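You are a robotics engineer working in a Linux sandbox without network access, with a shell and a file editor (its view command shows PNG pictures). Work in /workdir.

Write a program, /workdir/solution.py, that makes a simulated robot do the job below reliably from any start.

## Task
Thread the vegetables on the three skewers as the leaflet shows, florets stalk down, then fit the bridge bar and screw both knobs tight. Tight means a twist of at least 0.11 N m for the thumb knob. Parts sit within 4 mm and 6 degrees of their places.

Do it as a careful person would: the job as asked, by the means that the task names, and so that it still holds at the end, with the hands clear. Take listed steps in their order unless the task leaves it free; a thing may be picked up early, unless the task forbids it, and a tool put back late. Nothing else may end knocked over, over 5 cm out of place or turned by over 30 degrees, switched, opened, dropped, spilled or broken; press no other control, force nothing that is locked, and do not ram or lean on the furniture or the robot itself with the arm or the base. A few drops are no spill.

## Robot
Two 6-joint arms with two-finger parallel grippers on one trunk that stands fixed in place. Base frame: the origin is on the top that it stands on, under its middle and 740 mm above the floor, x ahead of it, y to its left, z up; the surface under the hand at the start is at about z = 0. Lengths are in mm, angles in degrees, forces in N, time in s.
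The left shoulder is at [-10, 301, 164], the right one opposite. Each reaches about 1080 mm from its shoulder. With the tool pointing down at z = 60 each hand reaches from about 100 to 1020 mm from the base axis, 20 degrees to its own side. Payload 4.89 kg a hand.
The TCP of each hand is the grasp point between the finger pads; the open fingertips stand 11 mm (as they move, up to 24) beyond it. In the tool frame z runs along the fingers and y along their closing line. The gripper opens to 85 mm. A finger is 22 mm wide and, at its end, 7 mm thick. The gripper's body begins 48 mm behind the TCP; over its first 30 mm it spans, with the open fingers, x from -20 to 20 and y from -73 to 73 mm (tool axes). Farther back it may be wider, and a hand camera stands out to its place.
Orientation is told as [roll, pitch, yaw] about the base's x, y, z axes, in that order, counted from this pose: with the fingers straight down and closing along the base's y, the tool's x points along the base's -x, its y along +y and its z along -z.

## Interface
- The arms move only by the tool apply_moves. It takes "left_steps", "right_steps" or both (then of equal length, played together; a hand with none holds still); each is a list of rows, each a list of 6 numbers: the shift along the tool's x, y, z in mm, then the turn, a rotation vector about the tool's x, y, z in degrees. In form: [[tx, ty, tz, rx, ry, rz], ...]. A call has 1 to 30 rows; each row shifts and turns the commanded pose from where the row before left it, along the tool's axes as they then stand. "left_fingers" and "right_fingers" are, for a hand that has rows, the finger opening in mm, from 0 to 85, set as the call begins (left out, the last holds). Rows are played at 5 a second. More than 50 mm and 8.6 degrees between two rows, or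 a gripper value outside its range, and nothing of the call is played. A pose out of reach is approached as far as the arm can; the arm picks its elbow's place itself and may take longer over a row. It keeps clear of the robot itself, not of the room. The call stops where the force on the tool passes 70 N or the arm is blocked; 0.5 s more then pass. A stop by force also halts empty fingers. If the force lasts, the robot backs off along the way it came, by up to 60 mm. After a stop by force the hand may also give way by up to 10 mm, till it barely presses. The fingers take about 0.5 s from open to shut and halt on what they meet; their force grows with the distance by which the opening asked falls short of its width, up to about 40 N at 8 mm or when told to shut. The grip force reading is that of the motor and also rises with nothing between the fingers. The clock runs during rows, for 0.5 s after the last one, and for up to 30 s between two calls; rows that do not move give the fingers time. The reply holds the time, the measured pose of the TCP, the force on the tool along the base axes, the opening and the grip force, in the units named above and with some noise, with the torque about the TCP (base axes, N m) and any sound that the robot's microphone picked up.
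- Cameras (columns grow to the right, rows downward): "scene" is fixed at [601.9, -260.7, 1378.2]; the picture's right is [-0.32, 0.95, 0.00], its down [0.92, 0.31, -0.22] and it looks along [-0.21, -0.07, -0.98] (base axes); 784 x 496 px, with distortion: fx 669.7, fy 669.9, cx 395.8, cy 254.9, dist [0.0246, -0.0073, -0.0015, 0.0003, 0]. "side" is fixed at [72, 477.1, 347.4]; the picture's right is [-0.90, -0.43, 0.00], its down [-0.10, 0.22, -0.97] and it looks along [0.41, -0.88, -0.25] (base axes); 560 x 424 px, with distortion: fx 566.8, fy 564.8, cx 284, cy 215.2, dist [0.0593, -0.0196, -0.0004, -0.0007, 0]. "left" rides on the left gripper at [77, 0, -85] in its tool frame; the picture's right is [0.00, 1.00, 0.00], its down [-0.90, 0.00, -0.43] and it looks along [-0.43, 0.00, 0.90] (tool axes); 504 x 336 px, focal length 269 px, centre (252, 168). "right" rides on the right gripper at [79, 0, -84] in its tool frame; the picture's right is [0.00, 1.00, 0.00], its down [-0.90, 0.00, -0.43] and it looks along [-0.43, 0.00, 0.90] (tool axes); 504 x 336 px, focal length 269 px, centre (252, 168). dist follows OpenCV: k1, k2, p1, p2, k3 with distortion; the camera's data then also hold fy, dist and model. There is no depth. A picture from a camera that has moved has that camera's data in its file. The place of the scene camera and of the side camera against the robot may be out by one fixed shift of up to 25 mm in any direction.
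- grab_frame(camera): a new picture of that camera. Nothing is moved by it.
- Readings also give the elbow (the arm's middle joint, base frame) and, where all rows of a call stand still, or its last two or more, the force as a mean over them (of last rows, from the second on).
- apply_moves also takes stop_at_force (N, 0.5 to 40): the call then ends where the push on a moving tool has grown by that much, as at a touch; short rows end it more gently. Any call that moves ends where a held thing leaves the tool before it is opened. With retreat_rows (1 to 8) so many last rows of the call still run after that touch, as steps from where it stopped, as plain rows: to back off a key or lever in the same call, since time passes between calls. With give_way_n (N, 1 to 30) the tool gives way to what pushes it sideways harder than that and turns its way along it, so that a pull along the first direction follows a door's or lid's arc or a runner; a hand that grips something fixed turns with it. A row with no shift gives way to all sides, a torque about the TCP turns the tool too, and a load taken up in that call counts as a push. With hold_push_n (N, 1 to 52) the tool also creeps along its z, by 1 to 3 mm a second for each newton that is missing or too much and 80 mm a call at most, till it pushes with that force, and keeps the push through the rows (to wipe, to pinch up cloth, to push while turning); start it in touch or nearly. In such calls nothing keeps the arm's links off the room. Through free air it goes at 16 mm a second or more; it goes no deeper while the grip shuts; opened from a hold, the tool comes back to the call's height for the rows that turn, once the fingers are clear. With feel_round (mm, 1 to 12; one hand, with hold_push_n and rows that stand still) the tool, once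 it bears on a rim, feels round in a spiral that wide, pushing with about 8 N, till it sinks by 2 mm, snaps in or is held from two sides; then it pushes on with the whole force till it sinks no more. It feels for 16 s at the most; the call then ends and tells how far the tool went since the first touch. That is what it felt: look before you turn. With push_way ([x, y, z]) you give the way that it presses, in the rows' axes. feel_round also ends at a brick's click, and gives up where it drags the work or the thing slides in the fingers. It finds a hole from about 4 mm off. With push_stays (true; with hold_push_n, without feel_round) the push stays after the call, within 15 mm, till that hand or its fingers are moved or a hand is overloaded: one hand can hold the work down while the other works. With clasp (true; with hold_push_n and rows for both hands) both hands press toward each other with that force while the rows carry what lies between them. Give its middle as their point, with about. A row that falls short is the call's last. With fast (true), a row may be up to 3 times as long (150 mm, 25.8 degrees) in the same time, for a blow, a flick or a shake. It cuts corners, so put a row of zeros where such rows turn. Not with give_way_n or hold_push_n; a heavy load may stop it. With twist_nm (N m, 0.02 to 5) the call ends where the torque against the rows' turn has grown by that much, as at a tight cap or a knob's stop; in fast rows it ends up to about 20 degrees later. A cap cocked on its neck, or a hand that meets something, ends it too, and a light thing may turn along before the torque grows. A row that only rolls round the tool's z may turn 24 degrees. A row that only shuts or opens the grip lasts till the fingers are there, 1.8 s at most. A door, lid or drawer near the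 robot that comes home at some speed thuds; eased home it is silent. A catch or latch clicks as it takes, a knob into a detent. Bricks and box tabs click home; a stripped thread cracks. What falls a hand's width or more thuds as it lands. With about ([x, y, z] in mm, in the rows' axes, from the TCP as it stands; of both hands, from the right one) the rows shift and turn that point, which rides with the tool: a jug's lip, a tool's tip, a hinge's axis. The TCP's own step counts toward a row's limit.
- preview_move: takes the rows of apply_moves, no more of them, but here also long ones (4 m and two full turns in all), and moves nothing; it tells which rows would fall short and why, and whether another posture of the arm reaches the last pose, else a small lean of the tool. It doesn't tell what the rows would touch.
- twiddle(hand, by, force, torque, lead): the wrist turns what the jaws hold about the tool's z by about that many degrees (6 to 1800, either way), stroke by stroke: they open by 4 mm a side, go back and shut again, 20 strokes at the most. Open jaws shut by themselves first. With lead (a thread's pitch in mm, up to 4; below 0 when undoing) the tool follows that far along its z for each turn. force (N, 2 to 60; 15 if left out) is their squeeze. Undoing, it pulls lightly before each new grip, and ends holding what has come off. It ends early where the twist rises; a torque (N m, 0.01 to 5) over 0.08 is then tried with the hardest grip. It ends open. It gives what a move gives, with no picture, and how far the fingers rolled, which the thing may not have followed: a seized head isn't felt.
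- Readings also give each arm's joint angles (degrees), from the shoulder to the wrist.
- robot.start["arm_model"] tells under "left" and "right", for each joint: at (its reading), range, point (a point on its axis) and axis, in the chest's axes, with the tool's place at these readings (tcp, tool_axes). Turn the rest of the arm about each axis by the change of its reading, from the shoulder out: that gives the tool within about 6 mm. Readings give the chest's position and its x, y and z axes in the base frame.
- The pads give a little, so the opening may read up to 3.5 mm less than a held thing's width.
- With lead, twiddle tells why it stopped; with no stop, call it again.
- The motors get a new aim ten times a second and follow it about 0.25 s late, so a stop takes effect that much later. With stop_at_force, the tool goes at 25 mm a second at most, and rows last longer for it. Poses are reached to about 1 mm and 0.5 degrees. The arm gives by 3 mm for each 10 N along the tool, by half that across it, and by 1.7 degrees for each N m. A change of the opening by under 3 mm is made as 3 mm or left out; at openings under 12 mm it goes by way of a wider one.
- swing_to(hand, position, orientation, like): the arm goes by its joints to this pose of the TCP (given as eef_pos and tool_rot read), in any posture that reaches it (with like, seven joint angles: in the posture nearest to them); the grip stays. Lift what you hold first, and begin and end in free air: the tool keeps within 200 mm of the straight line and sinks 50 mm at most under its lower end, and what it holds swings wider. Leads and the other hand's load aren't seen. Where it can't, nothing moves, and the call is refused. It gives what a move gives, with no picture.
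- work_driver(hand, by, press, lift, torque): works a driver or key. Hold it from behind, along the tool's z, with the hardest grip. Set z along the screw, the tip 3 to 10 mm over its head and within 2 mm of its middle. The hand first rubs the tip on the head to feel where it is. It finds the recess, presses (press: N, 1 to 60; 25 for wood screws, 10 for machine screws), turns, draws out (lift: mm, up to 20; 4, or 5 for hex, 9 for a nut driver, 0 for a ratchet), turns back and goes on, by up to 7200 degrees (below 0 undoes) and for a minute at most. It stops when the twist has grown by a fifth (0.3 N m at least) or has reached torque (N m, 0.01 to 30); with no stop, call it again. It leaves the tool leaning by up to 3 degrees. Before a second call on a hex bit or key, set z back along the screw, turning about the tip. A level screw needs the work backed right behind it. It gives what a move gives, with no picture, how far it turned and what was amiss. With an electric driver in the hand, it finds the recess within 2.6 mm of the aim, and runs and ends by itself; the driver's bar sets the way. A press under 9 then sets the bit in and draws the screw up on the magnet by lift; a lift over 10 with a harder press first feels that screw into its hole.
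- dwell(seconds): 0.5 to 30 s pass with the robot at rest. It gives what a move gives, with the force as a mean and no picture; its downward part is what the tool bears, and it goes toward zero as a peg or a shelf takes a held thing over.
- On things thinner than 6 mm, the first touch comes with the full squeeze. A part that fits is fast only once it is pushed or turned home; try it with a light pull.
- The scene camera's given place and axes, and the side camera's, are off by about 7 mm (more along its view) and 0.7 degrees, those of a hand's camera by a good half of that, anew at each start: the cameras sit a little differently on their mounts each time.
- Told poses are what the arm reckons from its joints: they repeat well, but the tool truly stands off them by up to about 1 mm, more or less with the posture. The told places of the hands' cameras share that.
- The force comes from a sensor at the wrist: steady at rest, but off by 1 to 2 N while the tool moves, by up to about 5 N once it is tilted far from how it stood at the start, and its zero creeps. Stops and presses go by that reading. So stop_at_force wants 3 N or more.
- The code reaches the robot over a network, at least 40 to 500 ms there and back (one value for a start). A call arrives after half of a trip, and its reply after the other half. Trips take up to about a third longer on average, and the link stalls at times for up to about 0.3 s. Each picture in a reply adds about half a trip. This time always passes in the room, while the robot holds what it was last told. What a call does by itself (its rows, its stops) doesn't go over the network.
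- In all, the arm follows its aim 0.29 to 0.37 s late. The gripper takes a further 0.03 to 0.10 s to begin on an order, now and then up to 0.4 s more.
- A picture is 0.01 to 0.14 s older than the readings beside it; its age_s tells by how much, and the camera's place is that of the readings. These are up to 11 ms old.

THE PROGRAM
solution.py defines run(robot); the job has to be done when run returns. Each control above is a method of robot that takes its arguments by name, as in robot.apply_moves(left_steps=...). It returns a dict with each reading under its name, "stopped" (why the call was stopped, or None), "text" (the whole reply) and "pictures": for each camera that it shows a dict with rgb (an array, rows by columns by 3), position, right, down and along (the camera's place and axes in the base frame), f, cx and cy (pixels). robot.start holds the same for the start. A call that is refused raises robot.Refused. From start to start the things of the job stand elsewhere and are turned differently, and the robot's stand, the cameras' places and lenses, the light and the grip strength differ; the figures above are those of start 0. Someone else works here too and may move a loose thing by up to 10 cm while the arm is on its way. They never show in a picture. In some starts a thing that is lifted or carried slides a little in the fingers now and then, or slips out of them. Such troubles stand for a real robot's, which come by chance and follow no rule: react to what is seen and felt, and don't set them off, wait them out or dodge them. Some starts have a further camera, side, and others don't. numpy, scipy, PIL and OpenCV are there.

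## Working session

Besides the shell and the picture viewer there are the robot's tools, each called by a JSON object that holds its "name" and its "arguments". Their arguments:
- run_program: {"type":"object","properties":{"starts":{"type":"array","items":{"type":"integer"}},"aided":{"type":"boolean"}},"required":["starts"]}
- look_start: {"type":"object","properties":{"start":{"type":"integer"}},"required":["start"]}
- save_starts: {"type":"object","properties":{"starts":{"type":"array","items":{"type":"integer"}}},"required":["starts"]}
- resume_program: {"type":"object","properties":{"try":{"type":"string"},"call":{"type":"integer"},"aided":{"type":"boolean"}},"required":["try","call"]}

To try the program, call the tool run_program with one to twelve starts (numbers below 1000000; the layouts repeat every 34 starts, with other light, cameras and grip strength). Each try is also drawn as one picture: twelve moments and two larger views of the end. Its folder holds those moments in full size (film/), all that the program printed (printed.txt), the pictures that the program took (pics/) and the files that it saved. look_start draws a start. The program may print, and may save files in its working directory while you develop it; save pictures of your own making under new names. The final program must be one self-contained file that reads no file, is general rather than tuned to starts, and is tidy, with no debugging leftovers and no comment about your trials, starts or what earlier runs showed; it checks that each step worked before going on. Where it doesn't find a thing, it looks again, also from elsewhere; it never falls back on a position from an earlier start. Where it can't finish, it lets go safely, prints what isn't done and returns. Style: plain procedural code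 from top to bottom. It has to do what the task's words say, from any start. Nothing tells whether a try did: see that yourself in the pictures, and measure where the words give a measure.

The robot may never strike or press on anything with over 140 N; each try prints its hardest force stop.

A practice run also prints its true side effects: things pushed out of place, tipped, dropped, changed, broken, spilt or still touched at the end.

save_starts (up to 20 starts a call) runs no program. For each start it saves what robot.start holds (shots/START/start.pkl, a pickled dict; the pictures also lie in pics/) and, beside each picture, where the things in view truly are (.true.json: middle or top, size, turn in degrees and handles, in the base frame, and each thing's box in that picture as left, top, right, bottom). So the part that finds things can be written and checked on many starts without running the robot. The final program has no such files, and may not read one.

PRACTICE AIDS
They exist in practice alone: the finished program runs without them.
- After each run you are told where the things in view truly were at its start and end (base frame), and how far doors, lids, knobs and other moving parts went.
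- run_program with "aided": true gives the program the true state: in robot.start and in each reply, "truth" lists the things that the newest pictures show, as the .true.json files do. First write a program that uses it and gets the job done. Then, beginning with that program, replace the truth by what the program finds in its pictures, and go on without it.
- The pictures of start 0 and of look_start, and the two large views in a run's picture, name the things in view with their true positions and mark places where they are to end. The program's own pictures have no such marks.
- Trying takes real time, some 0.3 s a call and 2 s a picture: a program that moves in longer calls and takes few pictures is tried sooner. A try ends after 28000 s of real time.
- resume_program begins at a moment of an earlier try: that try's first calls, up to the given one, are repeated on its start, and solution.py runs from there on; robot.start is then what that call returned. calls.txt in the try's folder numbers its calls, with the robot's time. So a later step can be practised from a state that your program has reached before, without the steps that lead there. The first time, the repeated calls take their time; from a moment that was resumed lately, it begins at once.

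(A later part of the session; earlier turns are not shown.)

```bash
cd /workdir && sed -n 1,520p solution.py
```

```text
"""Thread the vegetables on the three skewers, fit the bridge bar and screw both knobs tight.

Lengths are in mm, angles in degrees. A pose is a 4 x 4 matrix in the base frame. A part's own
frame lies in its middle, with z along its hole.
"""
import itertools

import cv2
import numpy as np
from scipy import ndimage, optimize
from scipy.sparse import csgraph
from scipy.spatial.transform import Rotation

UP = np.array([0.0, 0.0, 1.0])
TOOL_DOWN = np.diag([-1.0, 1.0, -1.0])
TURNED_OVER = np.diag([1.0, -1.0, -1.0, 1.0])

# The leaflet's steps 2 to 5, each from the reader's left to the right.
LAYERS = [("corn", "courgette", "pepper"),
          ("pepper", "floret", "courgette"),
          ("courgette", "corn", "floret"),
          ("floret", "pepper", "corn")]

SKEWERS = ("left", "middle", "right")

HEIGHT = {"corn": 22.0, "courgette": 20.0, "pepper": 12.0, "floret": 32.0, "knob": 17.0, "bar": 10.0}
WIDTH = {"corn": 43.0, "courgette": 40.0, "pepper": 36.0, "floret": 41.0, "knob": 27.0, "bar": 22.0}
BAR_LENGTH = 164.0
SKEWER_PITCH = 66.0
SKEWER_TOP = 124.0
COLLAR_TOP = 16.0
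BOARD_TOP = 8.0
TRAY_FLOOR = 8.0
TRAY_RIM = (103.0, 48.0, 13.5)


# ---------------------------------------------------------------- poses

def unit(v):
    return v / np.maximum(np.linalg.norm(v, axis=-1, keepdims=True), 1e-9)


def make_pose(place, axes=np.eye(3)):
    place, axes = np.asarray(place, float), np.asarray(axes, float)
    pose = np.zeros(np.broadcast_shapes(place.shape[:-1], axes.shape[:-2]) + (4, 4))
    pose[..., :3, :3], pose[..., :3, 3], pose[..., 3, 3] = axes, place, 1.0
    return pose


def turn(vector):
    return Rotation.from_rotvec(vector, degrees=True).as_matrix()


def turn_between(axes, other):
    return Rotation.from_matrix(axes.T @ other).as_rotvec(degrees=True)


def shifted(pose, by):
    return make_pose(pose[..., :3, 3] + by, pose[..., :3, :3])


def carry(pose, points):
    return points @ np.swapaxes(pose[..., :3, :3], -1, -2) + pose[..., None, :3, 3]


def tool_axes(roll, pitch, yaw):
    return Rotation.from_euler("xyz", [roll, pitch, yaw], degrees=True).as_matrix() @ TOOL_DOWN


def distance(pose, other):
    """How far apart two poses are, seen from above."""
    return np.linalg.norm(pose[:2, 3] - other[:2, 3])


def alike(pose, other):
    """Whether two poses are turned nearly the same way."""
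    return np.trace(pose[:3, :3].T @ other[:3, :3]) > 2.95


def heading(pose):
    return np.degrees(np.arctan2(pose[1, 0], pose[0, 0]))


def tilt(pose):
    return np.degrees(np.arccos(np.clip(pose[..., 2, 2], -1, 1)))


# ---------------------------------------------------------------- the arms and what they must keep clear of

SIDE = {"left": -1, "right": 1}
OTHER = {"left": "right", "right": "left"}
UPPER_ARM, FOREARM, WRIST_OFFSET, WRIST_LINK, TOOL_LENGTH = 425.0, 392.0, 134.0, 100.0, 242.0
JOINT_LOW = np.array([-165.0, -90.0, 16.0, -60.0, 22.0, -171.0])
JOINT_HIGH = np.array([165.0, 108.0, 161.0, 265.0, 158.0, 171.0])
JOINT_SWEEP = np.array([10.0, 10.0, 8.0, 5.0, 4.0, 1.5])
PARKED = {"left": np.array([-15.0, -15.0, 95.0, 80.0, 90.0, 0.0]),
          "right": np.array([75.0, 0.0, 40.0, 40.0, 90.0, 0.0])}
PALM = -48.0
HAND_MARGINS = (0.0, 8.0, 29.0, 4.0, 4.0, 4.0)
ARM_FOOT = (100.0, 70.0)
MAST = [((0, 0, 0), (0, 0, 90), 50), ((65, 0, 112), (-115, 0, 112), 40), ((5, 0, 115), (-250, 0, 1050), 30)]


def fingertip(opening):
    """How far the fingertips stand beyond the TCP."""
    return np.sqrt(57.5 ** 2 - (opening / 2 - 5.5) ** 2) - 33.0


def arm_links(cell, hand, joints):
    """The tool's poses, and the links as (end, end, radius), for rows of joint angles."""
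    q, side = np.radians(np.atleast_2d(joints)), SIDE[hand]
    swing = side * q[:, 0]
    ahead = np.stack([np.cos(swing), np.sin(swing), 0 * swing], 1)
    across = side * np.cross(UP, ahead)
    pitch = q[:, 1] + q[:, 2] - q[:, 3]
    upper, fore, link = [np.sin(a)[:, None] * ahead + np.cos(a)[:, None] * UP
                         for a in (q[:, 1], q[:, 1] + q[:, 2], pitch + np.pi / 2)]
    shoulder = cell["shoulder"][hand] + 0 * ahead
    elbow = shoulder + UPPER_ARM * upper
    wrist1 = elbow + FOREARM * fore
    wrist2 = wrist1 + WRIST_OFFSET * across
    wrist3 = wrist2 + WRIST_LINK * link
    bend = np.stack([pitch, -side * (q[:, 4] - np.pi / 2), -side * q[:, 5]], 1)
    axes = (Rotation.from_rotvec(swing[:, None] * UP) * Rotation.from_euler("YXZ", bend)).as_matrix() @ TOOL_DOWN
    along = axes[:, :, 2]
    links = [(shoulder - 130 * UP, shoulder + 30 * UP, 64), (shoulder, shoulder + 168 * across, 64),
             (shoulder + 138 * across, elbow + 138 * across, 54), (elbow + 168 * across, elbow + 10 * across, 64),
             (elbow + 7 * across, wrist1 + 7 * across + 32 * fore, 43), (wrist1 - 28 * across, wrist2, 43),
             (wrist2 - 33 * link, wrist3, 43), (wrist3 - 33 * along, wrist3 + 125 * along, 42)]
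    return make_pose(wrist3 + TOOL_LENGTH * along, axes), links


def solve_joints(cell, hand, poses):
    """Joint angles for these tool poses, and which of the poses are in reach."""
    poses, side = np.reshape(poses, (-1, 4, 4)), SIDE[hand]
    wrist = poses[:, :3, 3] - TOOL_LENGTH * poses[:, :3, 2] - cell["shoulder"][hand]
    out = np.sqrt(np.maximum(wrist[:, 0] ** 2 + wrist[:, 1] ** 2 - WRIST_OFFSET ** 2, 0))
    swing = np.arctan2(wrist[:, 1], wrist[:, 0]) - side * np.arctan2(WRIST_OFFSET, out)
    m = Rotation.from_rotvec(-swing[:, None] * UP).as_matrix() @ poses[:, :3, :3] @ TOOL_DOWN
    pitch = np.arctan2(m[:, 0, 2], m[:, 2, 2])
    r, z = out - WRIST_LINK * np.cos(pitch), wrist[:, 2] + WRIST_LINK * np.sin(pitch)
    elbow = np.arccos(np.clip((r * r + z * z - UPPER_ARM ** 2 - FOREARM ** 2) / (2 * UPPER_ARM * FOREARM), -1, 1))
    lift = np.arctan2(r, z) - np.arctan2(FOREARM * np.sin(elbow), UPPER_ARM + FOREARM * np.cos(elbow))
    q = np.degrees(np.stack([side * swing, lift, elbow, lift + elbow - pitch,
                             np.pi / 2 + side * np.arcsin(np.clip(m[:, 1, 2], -1, 1)),
                             -side * np.arctan2(m[:, 1, 0], m[:, 1, 1])], 1))
    return q, (out > 70) & np.all((q >= JOINT_LOW) & (q <= JOINT_HIGH), axis=1)


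def hand_balls(opening):
    """Balls (x, y, z, radius) in the tool frame that cover the gripper; the fingers' come first."""
    y, tip = opening / 2, fingertip(opening)
    balls = [(x, s * (y + 6), tip - back, 6.5) for s in (-1, 1) for x in (-5, 5) for back in (6.5, 17, 28)]
    for s in (-1, 1):
        balls += [(0, s * (y + 9), tip - 44, 15), (0, s * (y + 22), tip - 52, 14), (0, s * 55, -82, 17),
                  (0, s * (y + 77) / 2, (tip - 134) / 2, 15), (0, s * (y + 20) / 2, (tip - 128) / 2, 21),
                  (0, s * 20, -76, 27), (-42, s * 9, -92, 18), (-42, s * 9, -112, 18)]
    return np.array(balls + [(81, 0, -99, 23), (52, 0, -114, 14)], float)


def load_balls(kind, grip):
    """Balls in the tool frame that cover a held part."""
    if kind == "bar":
        middles, radius = [(x, 0, 0) for x in np.linspace(-72, 72, 9)], 13.0
    else:
        radius = min(HEIGHT[kind], 20.0) / 2 + 1
        ring = WIDTH[kind] / 2 - radius + 2
        middles = [(ring * np.cos(a), ring * np.sin(a), z) for a in np.arange(8) * np.pi / 4
                   for z in {radius - 1 - HEIGHT[kind] / 2, HEIGHT[kind] / 2 - radius + 1}]
    return np.c_[carry(grip, np.array(middles, float)), np.full(len(middles), radius)]


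def rod_distance(points, end, other_end):
    along = np.asarray(other_end, float) - end
    offset = points - end
    share = np.clip(np.sum(offset * along, -1) / np.maximum(np.sum(along * along, -1), 1e-9), 0, 1)
    return np.linalg.norm(offset - share[..., None] * along, axis=-1)


def skewer_foot(stand, index):
    return carry(stand, np.array([[(index - 1) * SKEWER_PITCH, 0.0, 0.0]]))[0]


def stack_top(cell, index):
    return COLLAR_TOP + sum(HEIGHT[kind] for kind in cell["stacks"][index])


def room_distance(cell, points):
    """Distance from the walls, from the standing leaflets and from the mast."""
    x, y, z = np.moveaxis(points, -1, 0)
    gap = np.minimum(cell["far_wall"] - x, y - cell["side_wall"])
    for front, low, high in cell["leaflets"]:
        beside = np.maximum(low - y, y - high)
        before = np.maximum((front - x) * 0.89 + z * 0.45, np.maximum(z - 270, front - x))
        under = np.minimum(np.minimum(-before - 10, z - 6), beside + 45)
        gap = np.minimum(gap, np.hypot(np.maximum(np.maximum(before, under), 0), np.maximum(beside, 0)))
    for end, other_end, radius in MAST:
        gap = np.minimum(gap, rod_distance(points, np.array(end), other_end) - radius)
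    return gap


def stand_distance(cell, points, spare=None):
    """Distance from the stand and from what is threaded on it, but for the skewer that is worked on."""
    if cell["stand"] is None:
        return np.full(points.shape[:-1], np.inf)
    x, y, z = np.moveaxis((points - cell["stand"][:3, 3]) @ cell["stand"][:3, :3], -1, 0)
    outside = np.maximum(abs(x) - TRAY_RIM[0], abs(y) - TRAY_RIM[1])
    gap = np.hypot(outside, np.maximum(z - TRAY_RIM[2], 0)) - 2.3
    gap = np.where(outside < 0, np.minimum(gap, z - TRAY_FLOOR), gap)
    for index, stack in enumerate(cell["stacks"]):
        if index != spare:
            off = np.hypot(x - (index - 1) * SKEWER_PITCH, y)
            skewer = (14.0, SKEWER_TOP + 8) if cell["bar_on"] else (3.5, SKEWER_TOP)
            for radius, height in (skewer, (23.0 if stack else 12.0, stack_top(cell, index))):
                gap = np.minimum(gap, np.hypot(np.maximum(off - radius, 0), np.maximum(z - height, 0)))
    return gap


def clearance(cell, hand, joints, opening, load=None, spare=None, floor=0.0):
    """For each row of joint angles, the least room that is left beyond the usual margins. Only the fingers may
    come down to a low floor: the camera stays above the boards, and the arm above whatever lies on them."""
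    pose, links = arm_links(cell, hand, joints)
    balls = hand_balls(opening) if load is None else np.vstack([hand_balls(opening), load])
    points, radii = [carry(pose, balls[:, :3])], [balls[:, 3]]
    for (end, other_end, radius), count in zip(links[:0:-1], (6, 5, 6, 11, 5, 10, 4)):
        points.append(end[:, None] + np.linspace(0, 1, count)[:, None] * (other_end - end)[:, None])
        radii.append(np.full(count, radius + 5.0))
    points, radii = np.concatenate(points, 1), np.concatenate(radii)
    gap = np.minimum(room_distance(cell, points) - 6, stand_distance(cell, points, spare) - 2)
    from_tcp = np.linalg.norm(points - pose[:, None, :3, 3], axis=-1)
    gap = np.minimum(gap, points[..., 2] - np.maximum(floor, np.interp(from_tcp, (60, 200), (-15, 42))))
    other_pose, other_links = arm_links(cell, OTHER[hand], joints_of(cell, OTHER[hand]))
    hand_rod = (other_pose[:, :3, 3] - 30 * other_pose[:, :3, 2], other_pose[:, :3, 3] - 90 * other_pose[:, :3, 2], 95)
    is_hand = np.arange(len(radii)) < len(balls)
    others = itertools.zip_longest(other_links + [hand_rod], HAND_MARGINS, fillvalue=4.0)
    for (end, other_end, radius), margin in others:
        gap = np.minimum(gap, rod_distance(points, end[0], other_end[0]) - radius - 7 - margin * is_hand)
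    own = [(slice(len(balls)), link, margin) for link, margin in zip(links, HAND_MARGINS)]
    own += [(slice(len(balls), len(balls) + 11), link, 4.0) for link in links[:3]]
    for some, (end, other_end, radius), margin in own + [(slice(len(balls) + 11, len(balls) + 28), links[0], 16.0)]:
        off = rod_distance(points[:, some], end[:, None], other_end[:, None])
        gap[:, some] = np.minimum(gap[:, some], off - radius - margin)
    for shoulder in cell["shoulder"].values():
        off = np.linalg.norm(points[..., :2] - shoulder[:2], axis=-1)
        gap = np.minimum(gap, np.hypot(np.maximum(off - ARM_FOOT[0], 0), np.maximum(points[..., 2] - ARM_FOOT[1], 0)))
    return np.min(gap - radii, axis=1)


def joint_line(start, end, step=12.0):
    count = max(1, int(np.ceil(np.linalg.norm((end - start) * JOINT_SWEEP) / step)))
    return start + np.linspace(0, 1, count + 1)[:, None] * (end - start)


def shortest_free_chain(nodes, is_free):
    """The shortest chain of these postures from the first to the second whose every link is free, or None."""
    cost, checked = np.linalg.norm((nodes[:, None] - nodes) * JOINT_SWEEP, axis=2) + 60, set()
    for _ in range(500):
        before = csgraph.dijkstra(cost, indices=1, return_predecessors=True)[1]
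        if before[0] < 0:
            break
        chain = [0]
        while chain[-1] != 1:
            chain.append(before[chain[-1]])
        for a, b in zip(chain, chain[1:]):
            if (a, b) not in checked and not is_free(nodes[a], nodes[b]):
                cost[a, b] = cost[b, a] = 0
                break
            checked.add((a, b))
        else:
            return list(nodes[chain])
    return None


def find_path(cell, hand, goal, opening, load=None):
    """Postures that lead from where the arm is to the goal through free air, or None. Near its ends the path
    may be as cramped as they are; elsewhere it keeps a wide margin if it can, else a narrow one."""
    ends = np.array([joints_of(cell, hand), goal])

    def room(joints):
        return clearance(cell, hand, joints, opening, load, floor=50.0)

    def is_free(a, b):
        line = joint_line(a, b)
        wrist = arm_links(cell, hand, line)[1][7][0] - cell["shoulder"][hand]
        away = np.linalg.norm((line[:, None] - ends) * JOINT_SWEEP, axis=2)
        wanted = np.minimum(margin, np.min(end_room - 1.5 + 0.04 * away, axis=1))
        return np.hypot(wrist[:, 0], wrist[:, 1]).min() > 1.1 * WRIST_OFFSET and np.all(room(line) >= wanted)

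    end_room, margin = room(ends), 14.0
    if is_free(*ends):
        return list(ends)
    ways_out = itertools.product((0, -60), (0, -25, 25), (40, 90, 160, 250))
    raised, reached = solve_joints(cell, hand, [shifted(arm_links(cell, hand, ends)[0], way) for way in ways_out])
    nodes = np.vstack([ends, raised[reached & (room(raised) > 5)]])
    dice = np.random.default_rng(0)
    for spread, margin in ((0.3, 14.0), (0.8, 14.0), (0.5, 6.0), (1.5, 6.0)):
        extra = ends[0] + dice.random((300, 6)) * (goal - ends[0])
        extra += spread * dice.normal(size=(300, 6)) * [25, 25, 25, 25, 15, 30]
        extra[:, 3] = extra[:, 1] + extra[:, 2] - spread * dice.normal(size=300) * 20
        extra = extra[np.all((extra > JOINT_LOW) & (extra < JOINT_HIGH), axis=1)]
        nodes = np.vstack([nodes, extra[room(extra) > 17][:40]])
        chain = shortest_free_chain(nodes, is_free)
        if chain:
            return chain
    return None


def straight_line(start, end, step=45.0):
    spin = turn_between(start[:3, :3], end[:3, :3])
    shift = end[:3, 3] - start[:3, 3]
    count = max(1, int(np.ceil(max(np.linalg.norm(shift) / step, np.linalg.norm(spin) / 8.5))))
    share = np.arange(1, count + 1)[:, None] / count
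    return make_pose(start[:3, 3] + share * shift, start[:3, :3] @ turn(share * spin))


# ---------------------------------------------------------------- moving

STILL = [0.0] * 6


def joints_of(cell, hand):
    return np.delete(cell["reading"][hand + "_joint angles"], 2).astype(float)


def as_if_parked(cell, hand):
    return dict(cell, reading=dict(cell["reading"], **{hand + "_joint angles": np.insert(PARKED[hand], 2, 0)}))


def feasible(cell, hand, poses, opening, load=None, spare=None, floor=0.0):
    """The room that is left at each of these tool poses; far below 0 where one is out of reach."""
    joints, reached = solve_joints(cell, hand, poses)
    room = np.full(len(joints), -999.0)
    if reached.any():
        room[reached] = clearance(cell, hand, joints[reached], opening, load, spare, floor)
    return room.reshape(np.shape(poses)[:-2])


def way_to(cell, hand, poses):
    """About how far the arm has to sweep to each of these tool poses."""
    return np.linalg.norm((solve_joints(cell, hand, poses)[0] - joints_of(cell, hand)) * JOINT_SWEEP, axis=1)


def pose_of(cell, hand):
    return make_pose(cell["reading"][hand + "_eef_pos"], tool_axes(*cell["reading"][hand + "_tool_rot"]))


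def opening_of(cell, hand):
    return cell["reading"][hand + "_gripper_width"]


def rows_along(start, poses):
    steps = np.linalg.inv(np.concatenate([[start], poses[:-1]])) @ poses
    return np.c_[steps[:, :3, 3], Rotation.from_matrix(steps[:, :3, :3]).as_rotvec(degrees=True)].tolist()


def play(cell, hand, rows, fingers=None, **options):
    """Plays the rows. Returns why they were stopped, or None."""
    if fingers is not None:
        options[hand + "_fingers"] = float(np.clip(fingers, 0, 85))
    for first in range(0, len(rows), 30):
        try:
            cell["reading"] = cell["robot"].apply_moves(**{hand + "_steps": rows[first:first + 30]}, **options)
        except cell["robot"].Refused as refusal:
            return str(refusal)
        if cell["reading"]["stopped"]:
            break
    return cell["reading"]["stopped"]


def set_fingers(cell, hand, opening):
    play(cell, hand, [STILL] * 3, opening)


def move_straight(cell, hand, pose, step=45.0, **options):
    start = pose_of(cell, hand)
    return play(cell, hand, rows_along(start, straight_line(start, pose, step)) + [STILL] * 2, **options)


def lift(cell, hand, by, step=20.0):
    return move_straight(cell, hand, shifted(pose_of(cell, hand), by), step)


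def path_poses(cell, hand, path):
    """The tool's poses along a chain of postures, each at most a row's length from the last."""
    fine = arm_links(cell, hand, np.vstack([joint_line(a, b, 1.5) for a, b in zip(path, path[1:])]))[0]
    steps = np.array(rows_along(fine[0], fine))
    length = np.cumsum(np.maximum(np.linalg.norm(steps[:, :3], axis=1) / 44,
                                  np.linalg.norm(steps[:, 3:], axis=1) / 7.4))
    marks = np.linspace(0, length[-1], max(1, int(np.ceil(length[-1]))) + 1)[1:]
    poses = [pose_of(cell, hand)]
    for pose in fine[np.minimum(np.searchsorted(length, marks), len(fine) - 1)]:
        poses += list(straight_line(poses[-1], pose, 49.0))
    return np.array(poses[1:])


def robot_agrees(cell, hand, poses):
    """Asks the robot whether it can go through these poses without meeting itself."""
    keep = np.unique(np.linspace(0, len(poses) - 1, min(len(poses), 30)).round().astype(int))
    try:
        reply = cell["robot"].preview_move(**{hand + "_steps": rows_along(pose_of(cell, hand), poses[keep])})
    except cell["robot"].Refused:
        return True
    return "fall short" not in reply["text"]


def fingers_can_move(cell, hand, opening):
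    """Whether the fingers have room to go to this opening where the hand is."""
    room = [clearance(cell, hand, joints_of(cell, hand), each)[0]
            for each in np.linspace(opening_of(cell, hand), opening, 5)]
    return min(room) > min(6.0, room[0] - 1)


def travel(cell, hand, goal, fingers=None, load=None, onward=None):
    """Takes the tool through free air to a pose. Returns whether it got there."""
    if fingers is not None:
        if not fingers_can_move(cell, hand, fingers):
            travel(cell, hand, shifted(pose_of(cell, hand), 60 * UP))
        if fingers < opening_of(cell, hand) - 10:
            set_fingers(cell, hand, fingers)
    joints, reached = solve_joints(cell, hand, goal)
    path = find_path(cell, hand, joints[0], max(opening_of(cell, hand), fingers or 0), load) if reached[0] else None
    if path is None:
        return False
    poses = path_poses(cell, hand, path)
    if not robot_agrees(cell, hand, poses if onward is None else np.concatenate([poses, onward])):
        return False
    stopped = play(cell, hand, rows_along(pose_of(cell, hand), poses) + [STILL] * 2, fingers)
    return not stopped and np.linalg.norm(pose_of(cell, hand)[:3, 3] - goal[:3, 3]) < 8


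def park(cell, hand):
    if np.abs(joints_of(cell, hand) - PARKED[hand]).max() < 4:
        return True
    return travel(cell, hand, arm_links(cell, hand, PARKED[hand])[0][0])


# ---------------------------------------------------------------- pictures

WOOD_TINT = np.array([0.22, -0.28])
BALL = unit(np.array([way for way in itertools.product((-1.0, 0.0, 1.0), repeat=3) if any(way)]))


def camera_pose(picture):
    axes = np.array([picture["right"], picture["down"], picture["along"]], float).T
    return make_pose(picture["position"], Rotation.from_matrix(axes).as_matrix())


def project(view, points):
    local = (points - view["eye"][:3, 3]) @ view["eye"][:3, :3]
    return view["f"] * local[..., :2] / np.maximum(local[..., 2:], 1.0) + view["middle"]


def rays(view, pixels):
    flat = (np.asarray(pixels, float) - view["middle"]) / view["f"]
    return unit(np.concatenate([flat, np.ones_like(flat[..., :1])], -1)) @ view["eye"][:3, :3].T


def sample(image, pixels):
    """The image's values at these places, between the pixels too; 0 outside."""
    where = np.clip(pixels - 0.5, -10, 5000).astype(np.float32).reshape(-1, pixels.shape[-2], 2)
    values = [cv2.remap(np.asarray(image, np.float32), rows, None, cv2.INTER_LINEAR)
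              for rows in np.array_split(where, len(where) // 30000 + 1)]
    return np.concatenate(values).reshape(pixels.shape[:-1] + image.shape[2:])


def blot_out(mask, view, points):
    """Clears the pixels that a convex body with these corners hides."""
    points = np.asarray(points, float)
    points = points[(points - view["eye"][:3, 3]) @ view["eye"][:3, 2] > 15]
    if len(points) > 2:
        pixels = np.clip((project(view, points) - 0.5) * 16, -3e5, 3e5).round().astype(np.int32)
        cv2.fillConvexPoly(mask, cv2.convexHull(pixels), 0, shift=4)


def colour_gains(images):
    """Gains that make white neutral and give the table its usual brightness."""
    pixels = np.vstack([cv2.blur(image.astype(np.float32), (5, 5))[::3, ::3].reshape(-1, 3) for image in images])
    pixels = pixels[(pixels.max(1) > 60) & (pixels.max(1) < 245)] + 1
    tint = np.log(pixels[:, ::2] / pixels[:, 1:2])
    counts = ndimage.gaussian_filter(np.histogram2d(*tint.T, bins=200, range=[[-1, 1], [-1, 1]])[0], 2.5)
    pairs = counts * np.roll(counts, -np.round(WOOD_TINT * 100).astype(int), (0, 1))
    white = (np.array(np.unravel_index(np.argmax(pairs), pairs.shape)) - 99.5) / 100
    wood = np.linalg.norm(tint - white - WOOD_TINT, axis=1) < 0.08
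    return np.exp([-white[0], 0, -white[1]]) * 105 / np.median(pixels[wood, 1])


def clear_of_robot(view, rods, margin=5):
    """The pixels that neither the fingers nor these rods hide."""
    y, tip = view["opening"] / 2, fingertip(view["opening"])
    mask = np.ones(view["raw"].shape[:2], np.uint8)
    for side in (-1, 1):
        for wide, ys, zs in ((11, (0, 8), (0, -38)), (9, (0, 13), (-7, -38)), (16, (1, 34), (-38, -60))):
            corners = [(x, side * (y + b), tip + c) for x in (-wide, wide) for b in ys for c in zs]
            blot_out(mask, view, carry(view["tool"], np.array(corners)))
    for end, other_end, radius in rods:
        blot_out(mask, view, (np.linspace(end, other_end, 6)[:, None] + radius * BALL).reshape(-1, 3))
    return cv2.erode(mask, cv2.getStructuringElement(cv2.MORPH_ELLIPSE, (margin, margin)))


def make_view(cell, hand, picture):
    """A hand camera's picture with even colours and with the camera's corrected place."""
    view = {"hand": hand, "raw": picture["rgb"], "told": camera_pose(picture), "f": picture["f"],
            "middle": np.array([picture["cx"], picture["cy"]]), "opening": opening_of(cell, hand),
            "tool": camera_pose(picture) @ np.linalg.inv(cell["mount"][hand]),
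            "arms": [(end[0], other_end[0], radius) for arm in SIDE for end, other_end, radius
                     in arm_links(cell, arm, joints_of(cell, arm))[1][:4 if arm == hand else 8]]}
    develop(cell, view)
    return view


def ramp(values, zero, one):
    return np.clip((values - zero) / (one - zero), 0, 1)


def colour_maps(rgb, glare):
    """For each material, how much each pixel looks like it, from 0 to 1. In glare, all pale materials look alike."""
    soft = cv2.GaussianBlur(rgb, (0, 0), 0.8) + 4
    light = soft[..., 1]
    red, blue = [np.log(soft[..., k] / light) * (1 + 0.55 * ramp(light, 130, 235)) for k in (0, 2)]
    green = -red - 0.82 * blue
```

```bash
cd /workdir && sed -n 521,1000p solution.py
```

```text
    plain = ramp(abs(green), 0.11, 0.06)
    yellow = ramp(blue, -0.4, -0.52) * ramp(light, 95, 115) * ramp(red, -0.1, -0.04)
    maps = {"wood": plain * ramp(red, 0.08, 0.13) * ramp(light, 22, 32),
            "white": ramp(abs(green), 0.055, 0.03) * ramp(abs(red), 0.08, 0.05) * ramp(light, 60, 85),
            "tray": ramp(blue - red, 0.07, 0.16) * ramp(green, 0.3, 0.2) * ramp(green, -0.2, -0.12),
            "corn": (np.maximum(ramp(red, 0.1, 0.17), yellow) * ramp(red, 0.6, 0.48)
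                     * ramp(green, 0.1, 0.2) * ramp(light, 32, 48)),
            "pale": ramp(abs(red), 0.17, 0.12) * ramp(green, 0.025, 0.06) * ramp(light, 45, 70),
            "peel": ramp(red, 0.22, 0.15) * ramp(red, -0.4, -0.25) * ramp(green, 0.09, 0.17) * ramp(light, 85, 60),
            "pepper": ramp(green, -0.25, -0.55) * ramp(blue, -0.55, -0.4),
            "knob": (ramp(light, 105, 75) * ramp(red, 0.15, 0.08)
                     * ramp(blue - red, 0.2, 0.13) * ramp(green, 0.15, 0.09)),
            "metal": ramp(abs(green), 0.1, 0.05) * ramp(abs(red), 0.12, 0.07) * ramp(light, 35, 55)}
    maps["flesh"] = maps["pale"] * ramp(green, 0.11, 0.16)
    maps["courgette"] = np.maximum(maps["peel"], maps["flesh"] * ramp(red + 0.13 * blue, 0.025, 0.005))
    maps["floret"] = maps["pale"] * ramp(green, 0.17, 0.12)
    maps["knob"] = np.maximum(maps["knob"], ramp(light, 45, 30) * ramp(abs(green), 0.25, 0.15))
    maps["glare"] = 0.7 * glare * (1 - yellow)
    for name in ("pale", "flesh", "courgette", "floret"):
        maps[name] = np.maximum(maps[name], maps["glare"])
    return maps


def develop(cell, view):
    """Works out all that a view holds from its raw picture, by what is known of the camera by now."""
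    hand = view["hand"]
    view["eye"] = view["told"] @ cell["camera_error"][hand]
    gains = cell["gains"][hand].astype(np.float32)
    view["rgb"] = np.minimum(view["raw"] * gains, 255 * gains.min())
    view["maps"] = colour_maps(view["rgb"], ramp(cv2.blur(view["rgb"][..., 1], (3, 3)) / gains.min(), 240, 250))
    view["tone"] = np.sqrt(cv2.GaussianBlur(view["raw"] * gains, (0, 0), 0.6))
    view["free"] = clear_of_robot(view, view["arms"] + MAST, 5 if hand in cell["calibrated"] else 25)


def look(cell, hand):
    return make_view(cell, hand, cell["robot"].grab_frame(camera=hand)["pictures"][hand])


def close_up(cell, hand):
    """A picture of something so near that only the fingers can hide it."""
    view = look(cell, hand)
    return dict(view, free=clear_of_robot(view, []))


def sight_is_free(cell, hand, joints, target):
    """For rows of joint angles: whether nothing big stands between the hand's camera and the target."""
    pose, links = arm_links(cell, hand, joints)
    eye = (pose @ cell["mount"][hand])[:, :3, 3]
    line = target + np.linspace(0.12, 0.9, 12)[:, None] * (eye - target)[:, None]
    gap = room_distance(cell, line)
    if cell["stand"] is not None and np.linalg.norm(target - cell["stand"][:3, 3]) > 75:
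        gap = np.minimum(gap, stand_distance(cell, line) + 6)
    for end, other_end, radius in links[:4] + arm_links(cell, OTHER[hand], joints_of(cell, OTHER[hand]))[1]:
        gap = np.minimum(gap, rod_distance(line, end[:, None], other_end[:, None]) - radius)
    return gap.min(axis=1) > 14


def viewpoints(cell, hand, target, away, earlier=(), slant=25.0):
    """Tool poses that show the target from a side other than the earlier views', the handiest first."""
    mount = cell["mount"][hand]
    axes = np.array([tool_axes(roll, pitch, yaw) for yaw in range(-180, 180, 20) for pitch in (-35, -18, 0, 22, 45)
                     for roll in (-25, 0, 25)])
    spots = unit(np.array([[x, y, 1.0] for x in (-0.4, 0, 0.4) for y in (-0.25, 0.0)])) * away
    ways = (axes @ mount[:3, :3] @ spots.T).transpose(0, 2, 1).reshape(-1, 3)
    off_middle = np.tile(np.linalg.norm(spots[:, :2], axis=1) / away, len(axes))
    axes = np.repeat(axes, len(spots), axis=0)
    poses = make_pose(target - ways - axes @ mount[:3, 3], axes)
    joints, good = solve_joints(cell, hand, poses)
    steep = np.degrees(np.arccos(-ways[:, 2] / away))
    cost = (np.linalg.norm((joints - joints_of(cell, hand)) * JOINT_SWEEP, axis=1) / 25 + abs(steep - slant)
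            + 15 * off_middle + 0.2 * np.degrees(np.arccos(np.clip(-axes[:, 2, 2], -1, 1))))
    for view in earlier:
        apart = np.degrees(np.arccos(np.clip(unit(ways) @ unit(target - view["eye"][:3, 3]), -1, 1)))
        cost += 2.5 * np.maximum(42 - apart, 0)
    order = np.array([k for k in np.argsort(cost) if good[k] and steep[k] < 58], int)
    for first in range(0, len(order), 400):
        some = order[first:first + 400]
        good = ((clearance(cell, hand, joints[some], 85.0, floor=52.0) > 5)
                & sight_is_free(cell, hand, joints[some], target))
        if good.any():
            return poses[some][good]
    return poses[:0]


def look_at(cell, hand, target, away, earlier=(), slant=25.0, fingers=85.0, load=None):
    """Takes a picture of the target from about so far away, or from farther where there is no room."""
    for farther in (0, 60, 140):
        for pose in viewpoints(cell, hand, target, away + farther, earlier, slant)[:32:8]:
            if travel(cell, hand, pose, fingers, load):
                return look(cell, hand)
    return None


# ---------------------------------------------------------------- how a hand's camera sits on its mount

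def features(view):
    """The view's plain spots: their pixels and their looks."""
    if "features" not in view:
        grey = np.clip(view["rgb"].mean(2), 0, 255).astype(np.uint8)
        finder = cv2.SIFT_create(700, contrastThreshold=0.02, enable_precise_upscale=True)
        points, looks = finder.detectAndCompute(grey, cv2.erode(view["free"], np.ones((9, 9), np.uint8)))
        view["features"] = np.reshape([point.pt for point in points], (-1, 2)) + 0.5, looks
    return view["features"]


def meeting(eye, way, other_eye, other_way):
    """For pairs of sight lines: by how much they miss each other (radians), and where they come closest."""
    base = other_eye - eye
    normal, other_normal = np.cross(unit(base), way), np.cross(unit(base), other_way)
    miss = np.sum(normal * other_way, -1) / np.sqrt(np.sum(normal ** 2 + other_normal ** 2, -1) + 1e-9)
    across = np.cross(way, other_way)
    reach = np.sum(np.cross(base, other_way) * across, -1) / (np.sum(across ** 2, -1) + 1e-12)
    return miss, eye + reach[..., None] * way


def shared_points(view, other):
    """The pixels at which two views show the same spots."""
    (pixels, looks), (other_pixels, other_looks) = features(view), features(other)
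    if min(len(pixels), len(other_pixels)) < 10 or np.linalg.norm(view["eye"][:3, 3] - other["eye"][:3, 3]) < 30:
        return np.zeros((0, 2, 2))
    pairs = np.reshape([(pixels[best.queryIdx], other_pixels[best.trainIdx])
                        for best, second in cv2.BFMatcher().knnMatch(looks, other_looks, k=2)
                        if best.distance < 0.75 * second.distance], (-1, 2, 2))
    miss, spots = meeting(view["eye"][:3, 3], rays(view, pairs[:, 0]), other["eye"][:3, 3], rays(other, pairs[:, 1]))
    return pairs[(abs(miss) < 0.035) & (spots[:, 2] > -40) & (spots[:, 2] < 0.8 * view["eye"][2, 3])]


def calibrate(cell, hand, views):
    """Finds the camera's true place on the hand, as that at which the views' sight lines meet best."""
    told, ways, weights = [], [], []
    for view, other in itertools.combinations(views, 2):
        pairs = shared_points(view, other)
        if len(pairs) >= 10:
            told += [(view["told"], other["told"])] * len(pairs)
            ways += list(unit(np.concatenate([(pairs - view["middle"]) / view["f"], np.ones((len(pairs), 2, 1))], -1)))
            weights += [view["f"] * min(1.0, np.sqrt(40 / len(pairs)))] * len(pairs)
    if len(told) < 60:
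        return False
    told, ways = np.array(told), np.array(ways)

    def misses(error):
        eyes = told @ make_pose(error[:3], turn(error[3:]))
        sight = np.einsum("nkij,nkj->nki", eyes[..., :3, :3], ways)
        return np.r_[weights * meeting(eyes[:, 0, :3, 3], sight[:, 0], eyes[:, 1, :3, 3], sight[:, 1])[0],
                     error / [15, 15, 15, 1.5, 1.5, 1.5]]

    error = np.zeros(6)
    for scale in (2.0, 0.3):
        error = optimize.least_squares(misses, error, loss="cauchy", f_scale=scale).x
    cell["camera_error"][hand] = make_pose(error[:3], turn(error[3:]))
    cell["calibrated"].add(hand)
    for view in views:
        develop(cell, view)
    return True


# ---------------------------------------------------------------- fitting a shape to its edges in the pictures

def rings(*levels, x=0.0, half=(0.0, 0.0)):
    """Points on circles (radius, z) round the z axis; with half, on rectangles with corners that round."""
    angle = (np.arange(32) + 0.5) * np.pi / 16
    way = np.c_[np.cos(angle), np.sin(angle)]
    return np.vstack([np.c_[radius * way + np.sign(way) * half + [x, 0], np.full(32, z)] for radius, z in levels])


def both_faces(radius, z, material, role, **shape):
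    return [(rings((radius, side * z), **shape), material, role) for side in (1, -1)]


# Each shape is a list of convex pieces: their points, their material, and what they are.
SHAPE = {
    "corn": [(rings((19.6, -11), (20.8, -8), (20.8, 8), (19.6, 11)), "corn", "body")]
    + both_faces(15.3, 11, "pale", "face") + both_faces(3.7, 11, "pale", "hole"),
    "courgette": [(rings((19.5, -10), (19.5, 10)), "courgette", "body")]
    + both_faces(19.0, 10, "flesh", "face") + both_faces(3.7, 10, "pale", "hole"),
    "pepper": [(rings((5.5, -6), (7.5, -3), (7.5, 2), (4.5, 6), half=(10.3, 10.3)), "pepper", "body")]
    + both_faces(0.8, 6, "pepper", "hole", half=(2.7, 2.7)),
    "floret": [(rings((14, -6), (18, -3), (19.3, 2), (18, 7), (14, 12), (7, 15.5)), "floret", "body"),
               (rings((10.5, -16), (11.5, -8)), "pale", "body"), (rings((3.9, 15.5)), "pale", "hole"),
               (rings((3.9, -16)), "pale", "hole"), (rings((10.5, -16)), "flesh", "face")],
    "knob": [(rings((13.3, -8.5), (13.3, 7), (9, 8.5)), "knob", "body")],
    "bar": both_faces(0.1, 5, "metal", "face", half=(81.9, 10.9))
    + [hole for x in (-SKEWER_PITCH, 0, SKEWER_PITCH) for hole in both_faces(3.9, 5, "metal", "hole", x=x)],
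    "bar on edge": both_faces(0.1, 11, "metal", "face", half=(81.9, 4.9)),
    "stand": [(rings((14.5, 15.7), half=(90.8, 35.8)), "tray", "body")]}


def corners_of(kind, pose):
    return carry(pose, np.vstack([points for points, _, _ in SHAPE[kind]]))


def contours(kind, pose, view):
    """Where the shape's edges should show: points on them, their outward directions, material and role."""
    found, hulls = [], []
    eye = (view["eye"][:3, 3] - pose[:3, 3]) @ pose[:3, :3]
    for points, material, role in SHAPE[kind]:
        if role != "body" and unit(eye - points.mean(0))[2] * np.sign(points[0, 2]) < 0.3:
            continue
        points = carry(pose, points)
        pixels = project(view, points).astype(np.float32)
        order = cv2.convexHull(pixels, returnPoints=False)[:, 0]
        sides = pixels[np.roll(order, -1)] - pixels[order]
        run = np.r_[0, np.cumsum(np.linalg.norm(sides, axis=1) + 1e-6)]
        count = int(np.clip(run[-1] / 4, 12, 140))
        marks = (np.arange(count) + 0.5) * run[-1] / count
        side = np.searchsorted(run, marks) - 1
        share = ((marks - run[side]) / np.diff(run)[side])[:, None]
        points = (1 - share) * points[order[side]] + share * points[np.roll(order, -1)[side]]
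        found.append((points, unit(sides[side] @ [[0, -1], [1, 0]]), material, role))
        hulls.append(pixels[order] if role == "body" else None)
    for number, (points, outward, material, role) in enumerate(found):
        pixels = project(view, points)
        shown = np.min([sample(view["free"], pixels + step * outward) for step in (-3, 3)], axis=0) > 0.9
        for other, hull in enumerate(hulls):
            if role == "body" and hull is not None and other != number:
                shown &= [cv2.pointPolygonTest(hull, pixel, False) < 0 for pixel in (pixels + 2 * outward).tolist()]
        if shown.any():
            yield points[shown], outward[shown], material, role


def nearest_edges(view, pixels, outward, material, role, reach):
    """How far out from these pixels the material's edge truly lies, and how plain it is there, from 0 to 1."""
    steps = np.arange(-2 * reach - 5, 2 * reach + 6) / 2
    line = pixels[:, None] + steps[:, None] * outward[:, None]
    tone, inside = sample(view["tone"], line), sample(view["maps"][material], line)
    rise = tone[:, 7:-3] - tone[:, 3:-7]
    if role == "hole":
        strength = np.maximum(rise.sum(-1), 0) / 1.7 * (0.3 + 0.7 * inside[:, 10:])
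    elif material == "tray":
        strength = np.maximum(rise[..., 0] - rise[..., 2], 0) * inside[:, :-10]
    else:
        strength = np.linalg.norm(rise, axis=-1) * np.maximum(inside[:, :-10] - 0.85 * inside[:, 10:], 0)
    steps = steps[5:-5]
    best = np.argmax(strength / (1 + (steps / reach) ** 2), axis=1)
    peak = strength[np.arange(len(best)), best]
    near = np.maximum(strength - 0.6 * peak[:, None], 0) * (abs(steps - steps[best][:, None]) <= 1.5) + 1e-9
    return near @ steps / near.sum(1), ramp(peak, 0.1, 0.7)


def fit_shape(kind, pose, views, slack, reaches=(12, 8, 5, 4, 3, 3), slack_axes=np.eye(3)):
    """Moves the shape from this pose till its edges lie on those in the views. slack tells how far it may be
    off along and about the axes. Returns the pose and, for each role, the share of edges that agree."""
    first = pose
    stiff = np.diag(1 / np.asarray(slack, float)) @ np.kron(np.eye(2), slack_axes.T)
    for reach in reaches:
        slopes, offsets, weights, roles = [np.zeros((0, 6))], [[]], [[]], []
        for view in views:
            for points, outward, material, role in contours(kind, pose, view):
                pixels = project(view, points)
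                offset, plain = nearest_edges(view, pixels, outward, material, role, reach)
                slope = np.stack([np.sum((project(view, points + 0.1 * axis) - pixels) * outward, 1) * 10
                                  for axis in np.eye(3)], 1)
                slopes.append(np.c_[slope, np.radians(np.cross(points - pose[:3, 3], slope))])
                offsets.append(offset)
                weights.append(plain)
                roles += [role] * len(points)
        slopes, offsets, weights, roles = np.vstack(slopes), np.hstack(offsets), np.hstack(weights), np.array(roles)
        strayed = np.r_[pose[:3, 3] - first[:3, 3], turn_between(pose[:3, :3].T, first[:3, :3].T)]
        change = np.zeros(6)
        for _ in range(4):
            trust = 0.4 * weights / (1 + ((offsets - slopes @ change) / (reach / 3)) ** 2)
            change = np.linalg.solve((slopes.T * trust) @ slopes + stiff.T @ stiff,
                                     (slopes.T * trust) @ offsets - stiff.T @ stiff @ strayed)
        pose = make_pose(pose[:3, 3] + change[:3], turn(change[3:]) @ pose[:3, :3])
    agree = weights / (1 + ((offsets - slopes @ change) / 1.5) ** 4)
    scores = {role: float(agree[roles == role].mean()) for role in set(roles)}
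    scores["all"] = float(agree.sum() / (len(agree) + 3))
    return pose, scores


# ---------------------------------------------------------------- finding things on the table

MAP_STEP = 3.0
MAP_X, MAP_Y = np.arange(-40.0, 790.0, MAP_STEP), np.arange(-1080.0, 520.0, MAP_STEP)
MAP = np.stack(np.broadcast_arrays(MAP_X[:, None], MAP_Y, 0.0), -1)
LEAFLET_LIMIT = 495.0
WORK_AREA = 400.0


def map_cells(points):
    cells = np.round((points[..., :2] - MAP[0, 0, :2]) / MAP_STEP).astype(int)
    return tuple(np.moveaxis(np.clip(cells, 0, np.array(MAP.shape[:2]) - 1), -1, 0))


def seen_as(views, points, material):
    """For each point, whether some view shows this material right behind it."""
    shares = [sample(view["maps"][material] * view["free"], project(view, points)) for view in views]
    return np.max(shares, axis=0) > 0.6


def measure_room(cell):
    """Takes the walls to stand where the wood ends, and leaflets where the far strip of the table is hidden."""
    wood = ndimage.binary_opening(seen_as(cell["survey"], MAP, "wood"), np.ones((3, 3)))
    rows, columns = MAP_Y[wood[MAP_X > 60].sum(0) > 12], MAP_X[wood.sum(1) > 12]
    cell["side_wall"] = min(cell["arm_extent"], rows.min(initial=0.0) - 6)
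    cell["far_wall"] = max(LEAFLET_LIMIT + 200, columns.max(initial=0.0) + 6)
    hidden = ndimage.label((wood[(MAP_X > 630) & (MAP_X < 680)].sum(0) < 3) & (MAP_Y > cell["side_wall"]))[0]
    fronts = np.max(wood * np.where(MAP_X < 630, MAP_X, 0)[:, None], axis=0)
    cell["leaflets"] = [(max(LEAFLET_LIMIT, np.percentile(fronts[strip][8:-8], 85) - 2),
                         MAP_Y[strip][0] - 3, MAP_Y[strip][-1] + 3)
                        for strip, in ndimage.find_objects(hidden) if len(MAP_Y[strip]) > 30]


def clear_of_furniture(cell, view):
    """The pixels that neither the robot, a leaflet nor a threaded part hides."""
    mask = view["free"].copy()
    for front, low, high in cell["leaflets"]:
        blot_out(mask, view, [(front + back, y, z) for y in np.linspace(low, high, 12)
                              for back, z in ((0, 0), (45, 90), (90, 180), (135, 265), (230, 0))])
    for shoulder in cell["shoulder"].values():
        blot_out(mask, view, rings((79, 0), (79, 22)) + shoulder * [1, 1, 0])
    for index, stack in enumerate(cell["stacks"]):
        if stack:
            column = rings((23, COLLAR_TOP), (23, stack_top(cell, index)))
            blot_out(mask, view, column + skewer_foot(cell["stand"], index))
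    if cell["bar_on"]:
        blot_out(mask, view, carry(cell["stand"], rings((3, 100), (3, 132), half=(82, 12))))
    return mask


def top_view(cell, views, z=15.0):
    """The views laid out as one map from above: each material's share, and how well each spot was seen."""
    points, total, maps = MAP + z * UP, np.zeros(MAP.shape[:2]), {}
    for view in views:
        sight = view["eye"][:3, 3] - points
        steep, pixels = unit(sight)[..., 2], project(view, points)
        in_front = sight @ view["eye"][:3, 2] < -30
        weight = sample(clear_of_furniture(cell, view), pixels) * ramp(steep, 0.55, 1.0) ** 2 * in_front
        total += weight
        for name in ("wood", "white", "glare", "tray", "metal", "corn", "courgette", "pepper", "floret", "knob"):
            maps[name] = maps.get(name, 0) + weight * sample(view["maps"][name], pixels)
    on_table = (MAP[..., 1] > cell["side_wall"] + 8) & (MAP[..., 0] < cell["far_wall"] - 8) & (total > 0.01)
    shares = {name: (share * on_table / (total + 1e-6)).astype(np.float32) for name, share in maps.items()}
    return dict(shares, seen=total)


def mean_round(image, outer, inner=0.0):
    steps = np.arange(-20, 21) * MAP_STEP
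    off = np.hypot(steps[:, None], steps)
    ring = (off <= outer) & (off >= inner)
    return cv2.filter2D(image, -1, ring / ring.sum())


def round_spot(image, radius, surround=1.0):
    """For each cell, how well a disc of this radius stands out from its surround."""
    return mean_round(image, radius - 2) - surround * mean_round(image, radius + 14, radius + 8)


def peaks(score, least, apart):
    """The map's cells with the highest scores, best first."""
    cells = np.argwhere((score == ndimage.maximum_filter(score, 5)) & (score > least))
    kept = []
    for spot in sorted(map(tuple, cells), key=lambda spot: -score[spot])[:200]:
        if all(np.linalg.norm(MAP[spot] - MAP[other]) > apart for other in kept):
            kept.append(spot)
    return kept


def best_box(image, inner, outer):
    """For each cell, how well a box of these half sizes stands out from its surround, and its best heading."""
    steps = np.arange(-42, 43) * MAP_STEP
    headings, scores = np.arange(-180, 0, 5), []
    for angle in np.radians(headings):
        x = abs(steps[:, None] * np.cos(angle) + steps * np.sin(angle))
        y = abs(steps * np.cos(angle) - steps[:, None] * np.sin(angle))
        box = (x < inner[0]) & (y < inner[1])
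        surround = (x < outer[0]) & (y < outer[1]) & ((x > inner[0] + 6) | (y > inner[1] + 6))
        scores.append(cv2.filter2D(image, -1, box / box.sum() - surround / surround.sum()))
    return np.max(scores, axis=0), headings[np.argmax(scores, axis=0)]


def candidates(chart, kind):
    """Rough poses of what looks like this kind in the map, with their scores, best first."""
    if kind == "stand":
        score, angle = best_box(chart["tray"], (100, 46), (116, 62))
    elif kind == "bar":
        score, angle = best_box(chart["metal"], (79, 8), (92, 22))
    else:
        radius, angle = WIDTH[kind] / 2, np.zeros(MAP.shape[:2])
        if kind in ("courgette", "floret"):
            score = (round_spot(chart[kind] - chart["glare"], radius)
                     + np.maximum(round_spot(chart["glare"], radius, 3.0), 0))
        else:
            score = round_spot(chart[kind], radius)
        if kind == "corn":
            score *= 1.4
        elif kind != "pepper":
            score -= 2 * mean_round(chart["corn"], 22)
    z, least = HEIGHT.get(kind, 0.0) / 2, {"bar": 0.45, "knob": 0.36}.get(kind, 0.25)
    return [(make_pose(MAP[spot] + z * UP, turn(angle[spot] * UP)), score[spot]) for spot in peaks(score, least, 30)]


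def doubt(cell, pose, score):
    """How unlikely a find is to be a part of this job: by its looks, and by how far it lies from the stand."""
    return distance(pose, cell["stand"]) + 4 * max(abs(pose[1, 3] - cell["stand"][1, 3]) - WORK_AREA, 0) - 1000 * score


def still_there(part, found, in_sight):
    """Whether a noted part is neither gone nor outdone by a much plainer find at its place."""
    scores = [score for pose, score in found if distance(part["pose"], pose) < 25]
    if not scores:
        return not in_sight[map_cells(part["pose"][:3, 3])]
    return part["sure"] or max(scores) < part["score"] + 0.15


def note_parts(cell, chart, kinds):
    """Brings the list of loose parts up to date with what the map shows."""
    in_sight = ndimage.minimum_filter(chart["seen"], 17) > 0.15
    for kind in kinds:
        found = [(pose, score) for pose, score in candidates(chart, kind)
                 if min(cell["far_wall"] - pose[0, 3], pose[1, 3] - cell["side_wall"]) > 16]
        found = sorted(found, key=lambda find: doubt(cell, *find))[:6]
        cell["parts"] = [part for part in cell["parts"] if part["kind"] != kind or still_there(part, found, in_sight)]
        for pose, score in found:
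            if all(part["kind"] != kind or distance(part["pose"], pose) >= 25 for part in cell["parts"]):
                cell["parts"].append({"kind": kind, "pose": pose, "score": score, "sure": False, "hands failed": []})


def fit_stand(rough, views):
    pose, scores = fit_shape("stand", rough, views, [20, 20, 0.01, 0.01, 0.01, 10], (20, 12, 6, 3, 3))
    return pose, scores["all"]


def measure_stand(cell, views):
    """Finds the stand by its tray's outline, where it was or else anywhere in the views. Returns whether it did."""
    views = [dict(view, free=clear_of_furniture(cell, view)) for view in views]
    fits = [fit_stand(cell["stand"], views)]
    if fits[0][1] < 0.88:
        fits += [fit_stand(rough, views) for rough, _ in candidates(top_view(cell, views), "stand")[:1]]
    pose, score = max(fits, key=lambda fit: fit[1])
    if score > 0.7:
        cell["stand"] = make_pose(pose[:3, 3] * [1, 1, 0], turn((heading(pose) % 180 - 180) * UP))
    return score > 0.7


def lying_ways(kind):
    """The turns in which a part of this kind may lie, the usual ones first."""
    spins = (0, 30, 60) if kind == "pepper" else (0,)
    yield [turn(spin * UP) for spin in spins]
    leans = {"floret": (25, 56, 90, 125), "bar": (25, 50)}.get(kind, (25, 55, 90))
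    yield ([turn(way * UP) @ turn([lean, 0, 0]) @ turn(spin * UP)
            for lean in leans for way in range(0, 360, 180 if kind == "bar" else 45) for spin in spins[:2]]
           + [turn([180, 0, 0])] * (kind == "floret"))


def measure_part(kind, rough, views):
    """A loose part's pose from close views, with its score."""
    best, best_score, slack, reaches = rough, 0.0, [15, 15, 8, 15, 15, 25], (14, 10, 6, 4, 3)
    for ways in lying_ways(kind):
        for way in ways:
            pose, scores = fit_shape(kind, make_pose(rough[:3, 3], rough[:3, :3] @ way), views, slack, reaches)
            score = (2 * scores["all"] + scores.get("hole", scores["all"])) / 3
            if score > best_score:
                best, best_score = pose, score
        if best_score > (0.8 if kind == "knob" else 0.68):
            break
    if kind == "bar" and best_score < 0.68:
        pose, scores = fit_shape("bar on edge", shifted(rough, 6 * UP), views, slack, (20,) + reaches)
        if scores["all"] > best_score:
            return pose @ make_pose([0, 0, 0], turn([90, 0, 0])), scores["all"]
    return settle(kind, best, views), best_score


def facing(pose, view):
    """How squarely the view meets a part's top; below 0 where it meets the underside."""
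    return unit(view["eye"][:3, 3] - pose[:3, 3]) @ pose[:3, 2]


def shows_hole(pose, view):
    """Whether the face that a knob turns to the view has a dark middle."""
    z = np.sign(facing(pose, view)) * HEIGHT["knob"] / 2
    middle, rim = sample(view["tone"][..., 1], project(view, carry(pose, rings((1.5, z), (7.5, z))))).reshape(2, -1)
    return np.percentile(middle, 25) < 0.75 * np.median(rim)


def settle(kind, pose, views):
    """Refines a loose part's pose; one that lies nearly flat on the table or a board is taken to do so exactly."""
    if kind not in ("floret", "knob") and pose[2, 2] < 0:
        pose = pose @ TURNED_OVER
    pose, scores = fit_shape(kind, pose, views, [5, 5, 5, 8, 8, 8], (4, 3, 3))
```

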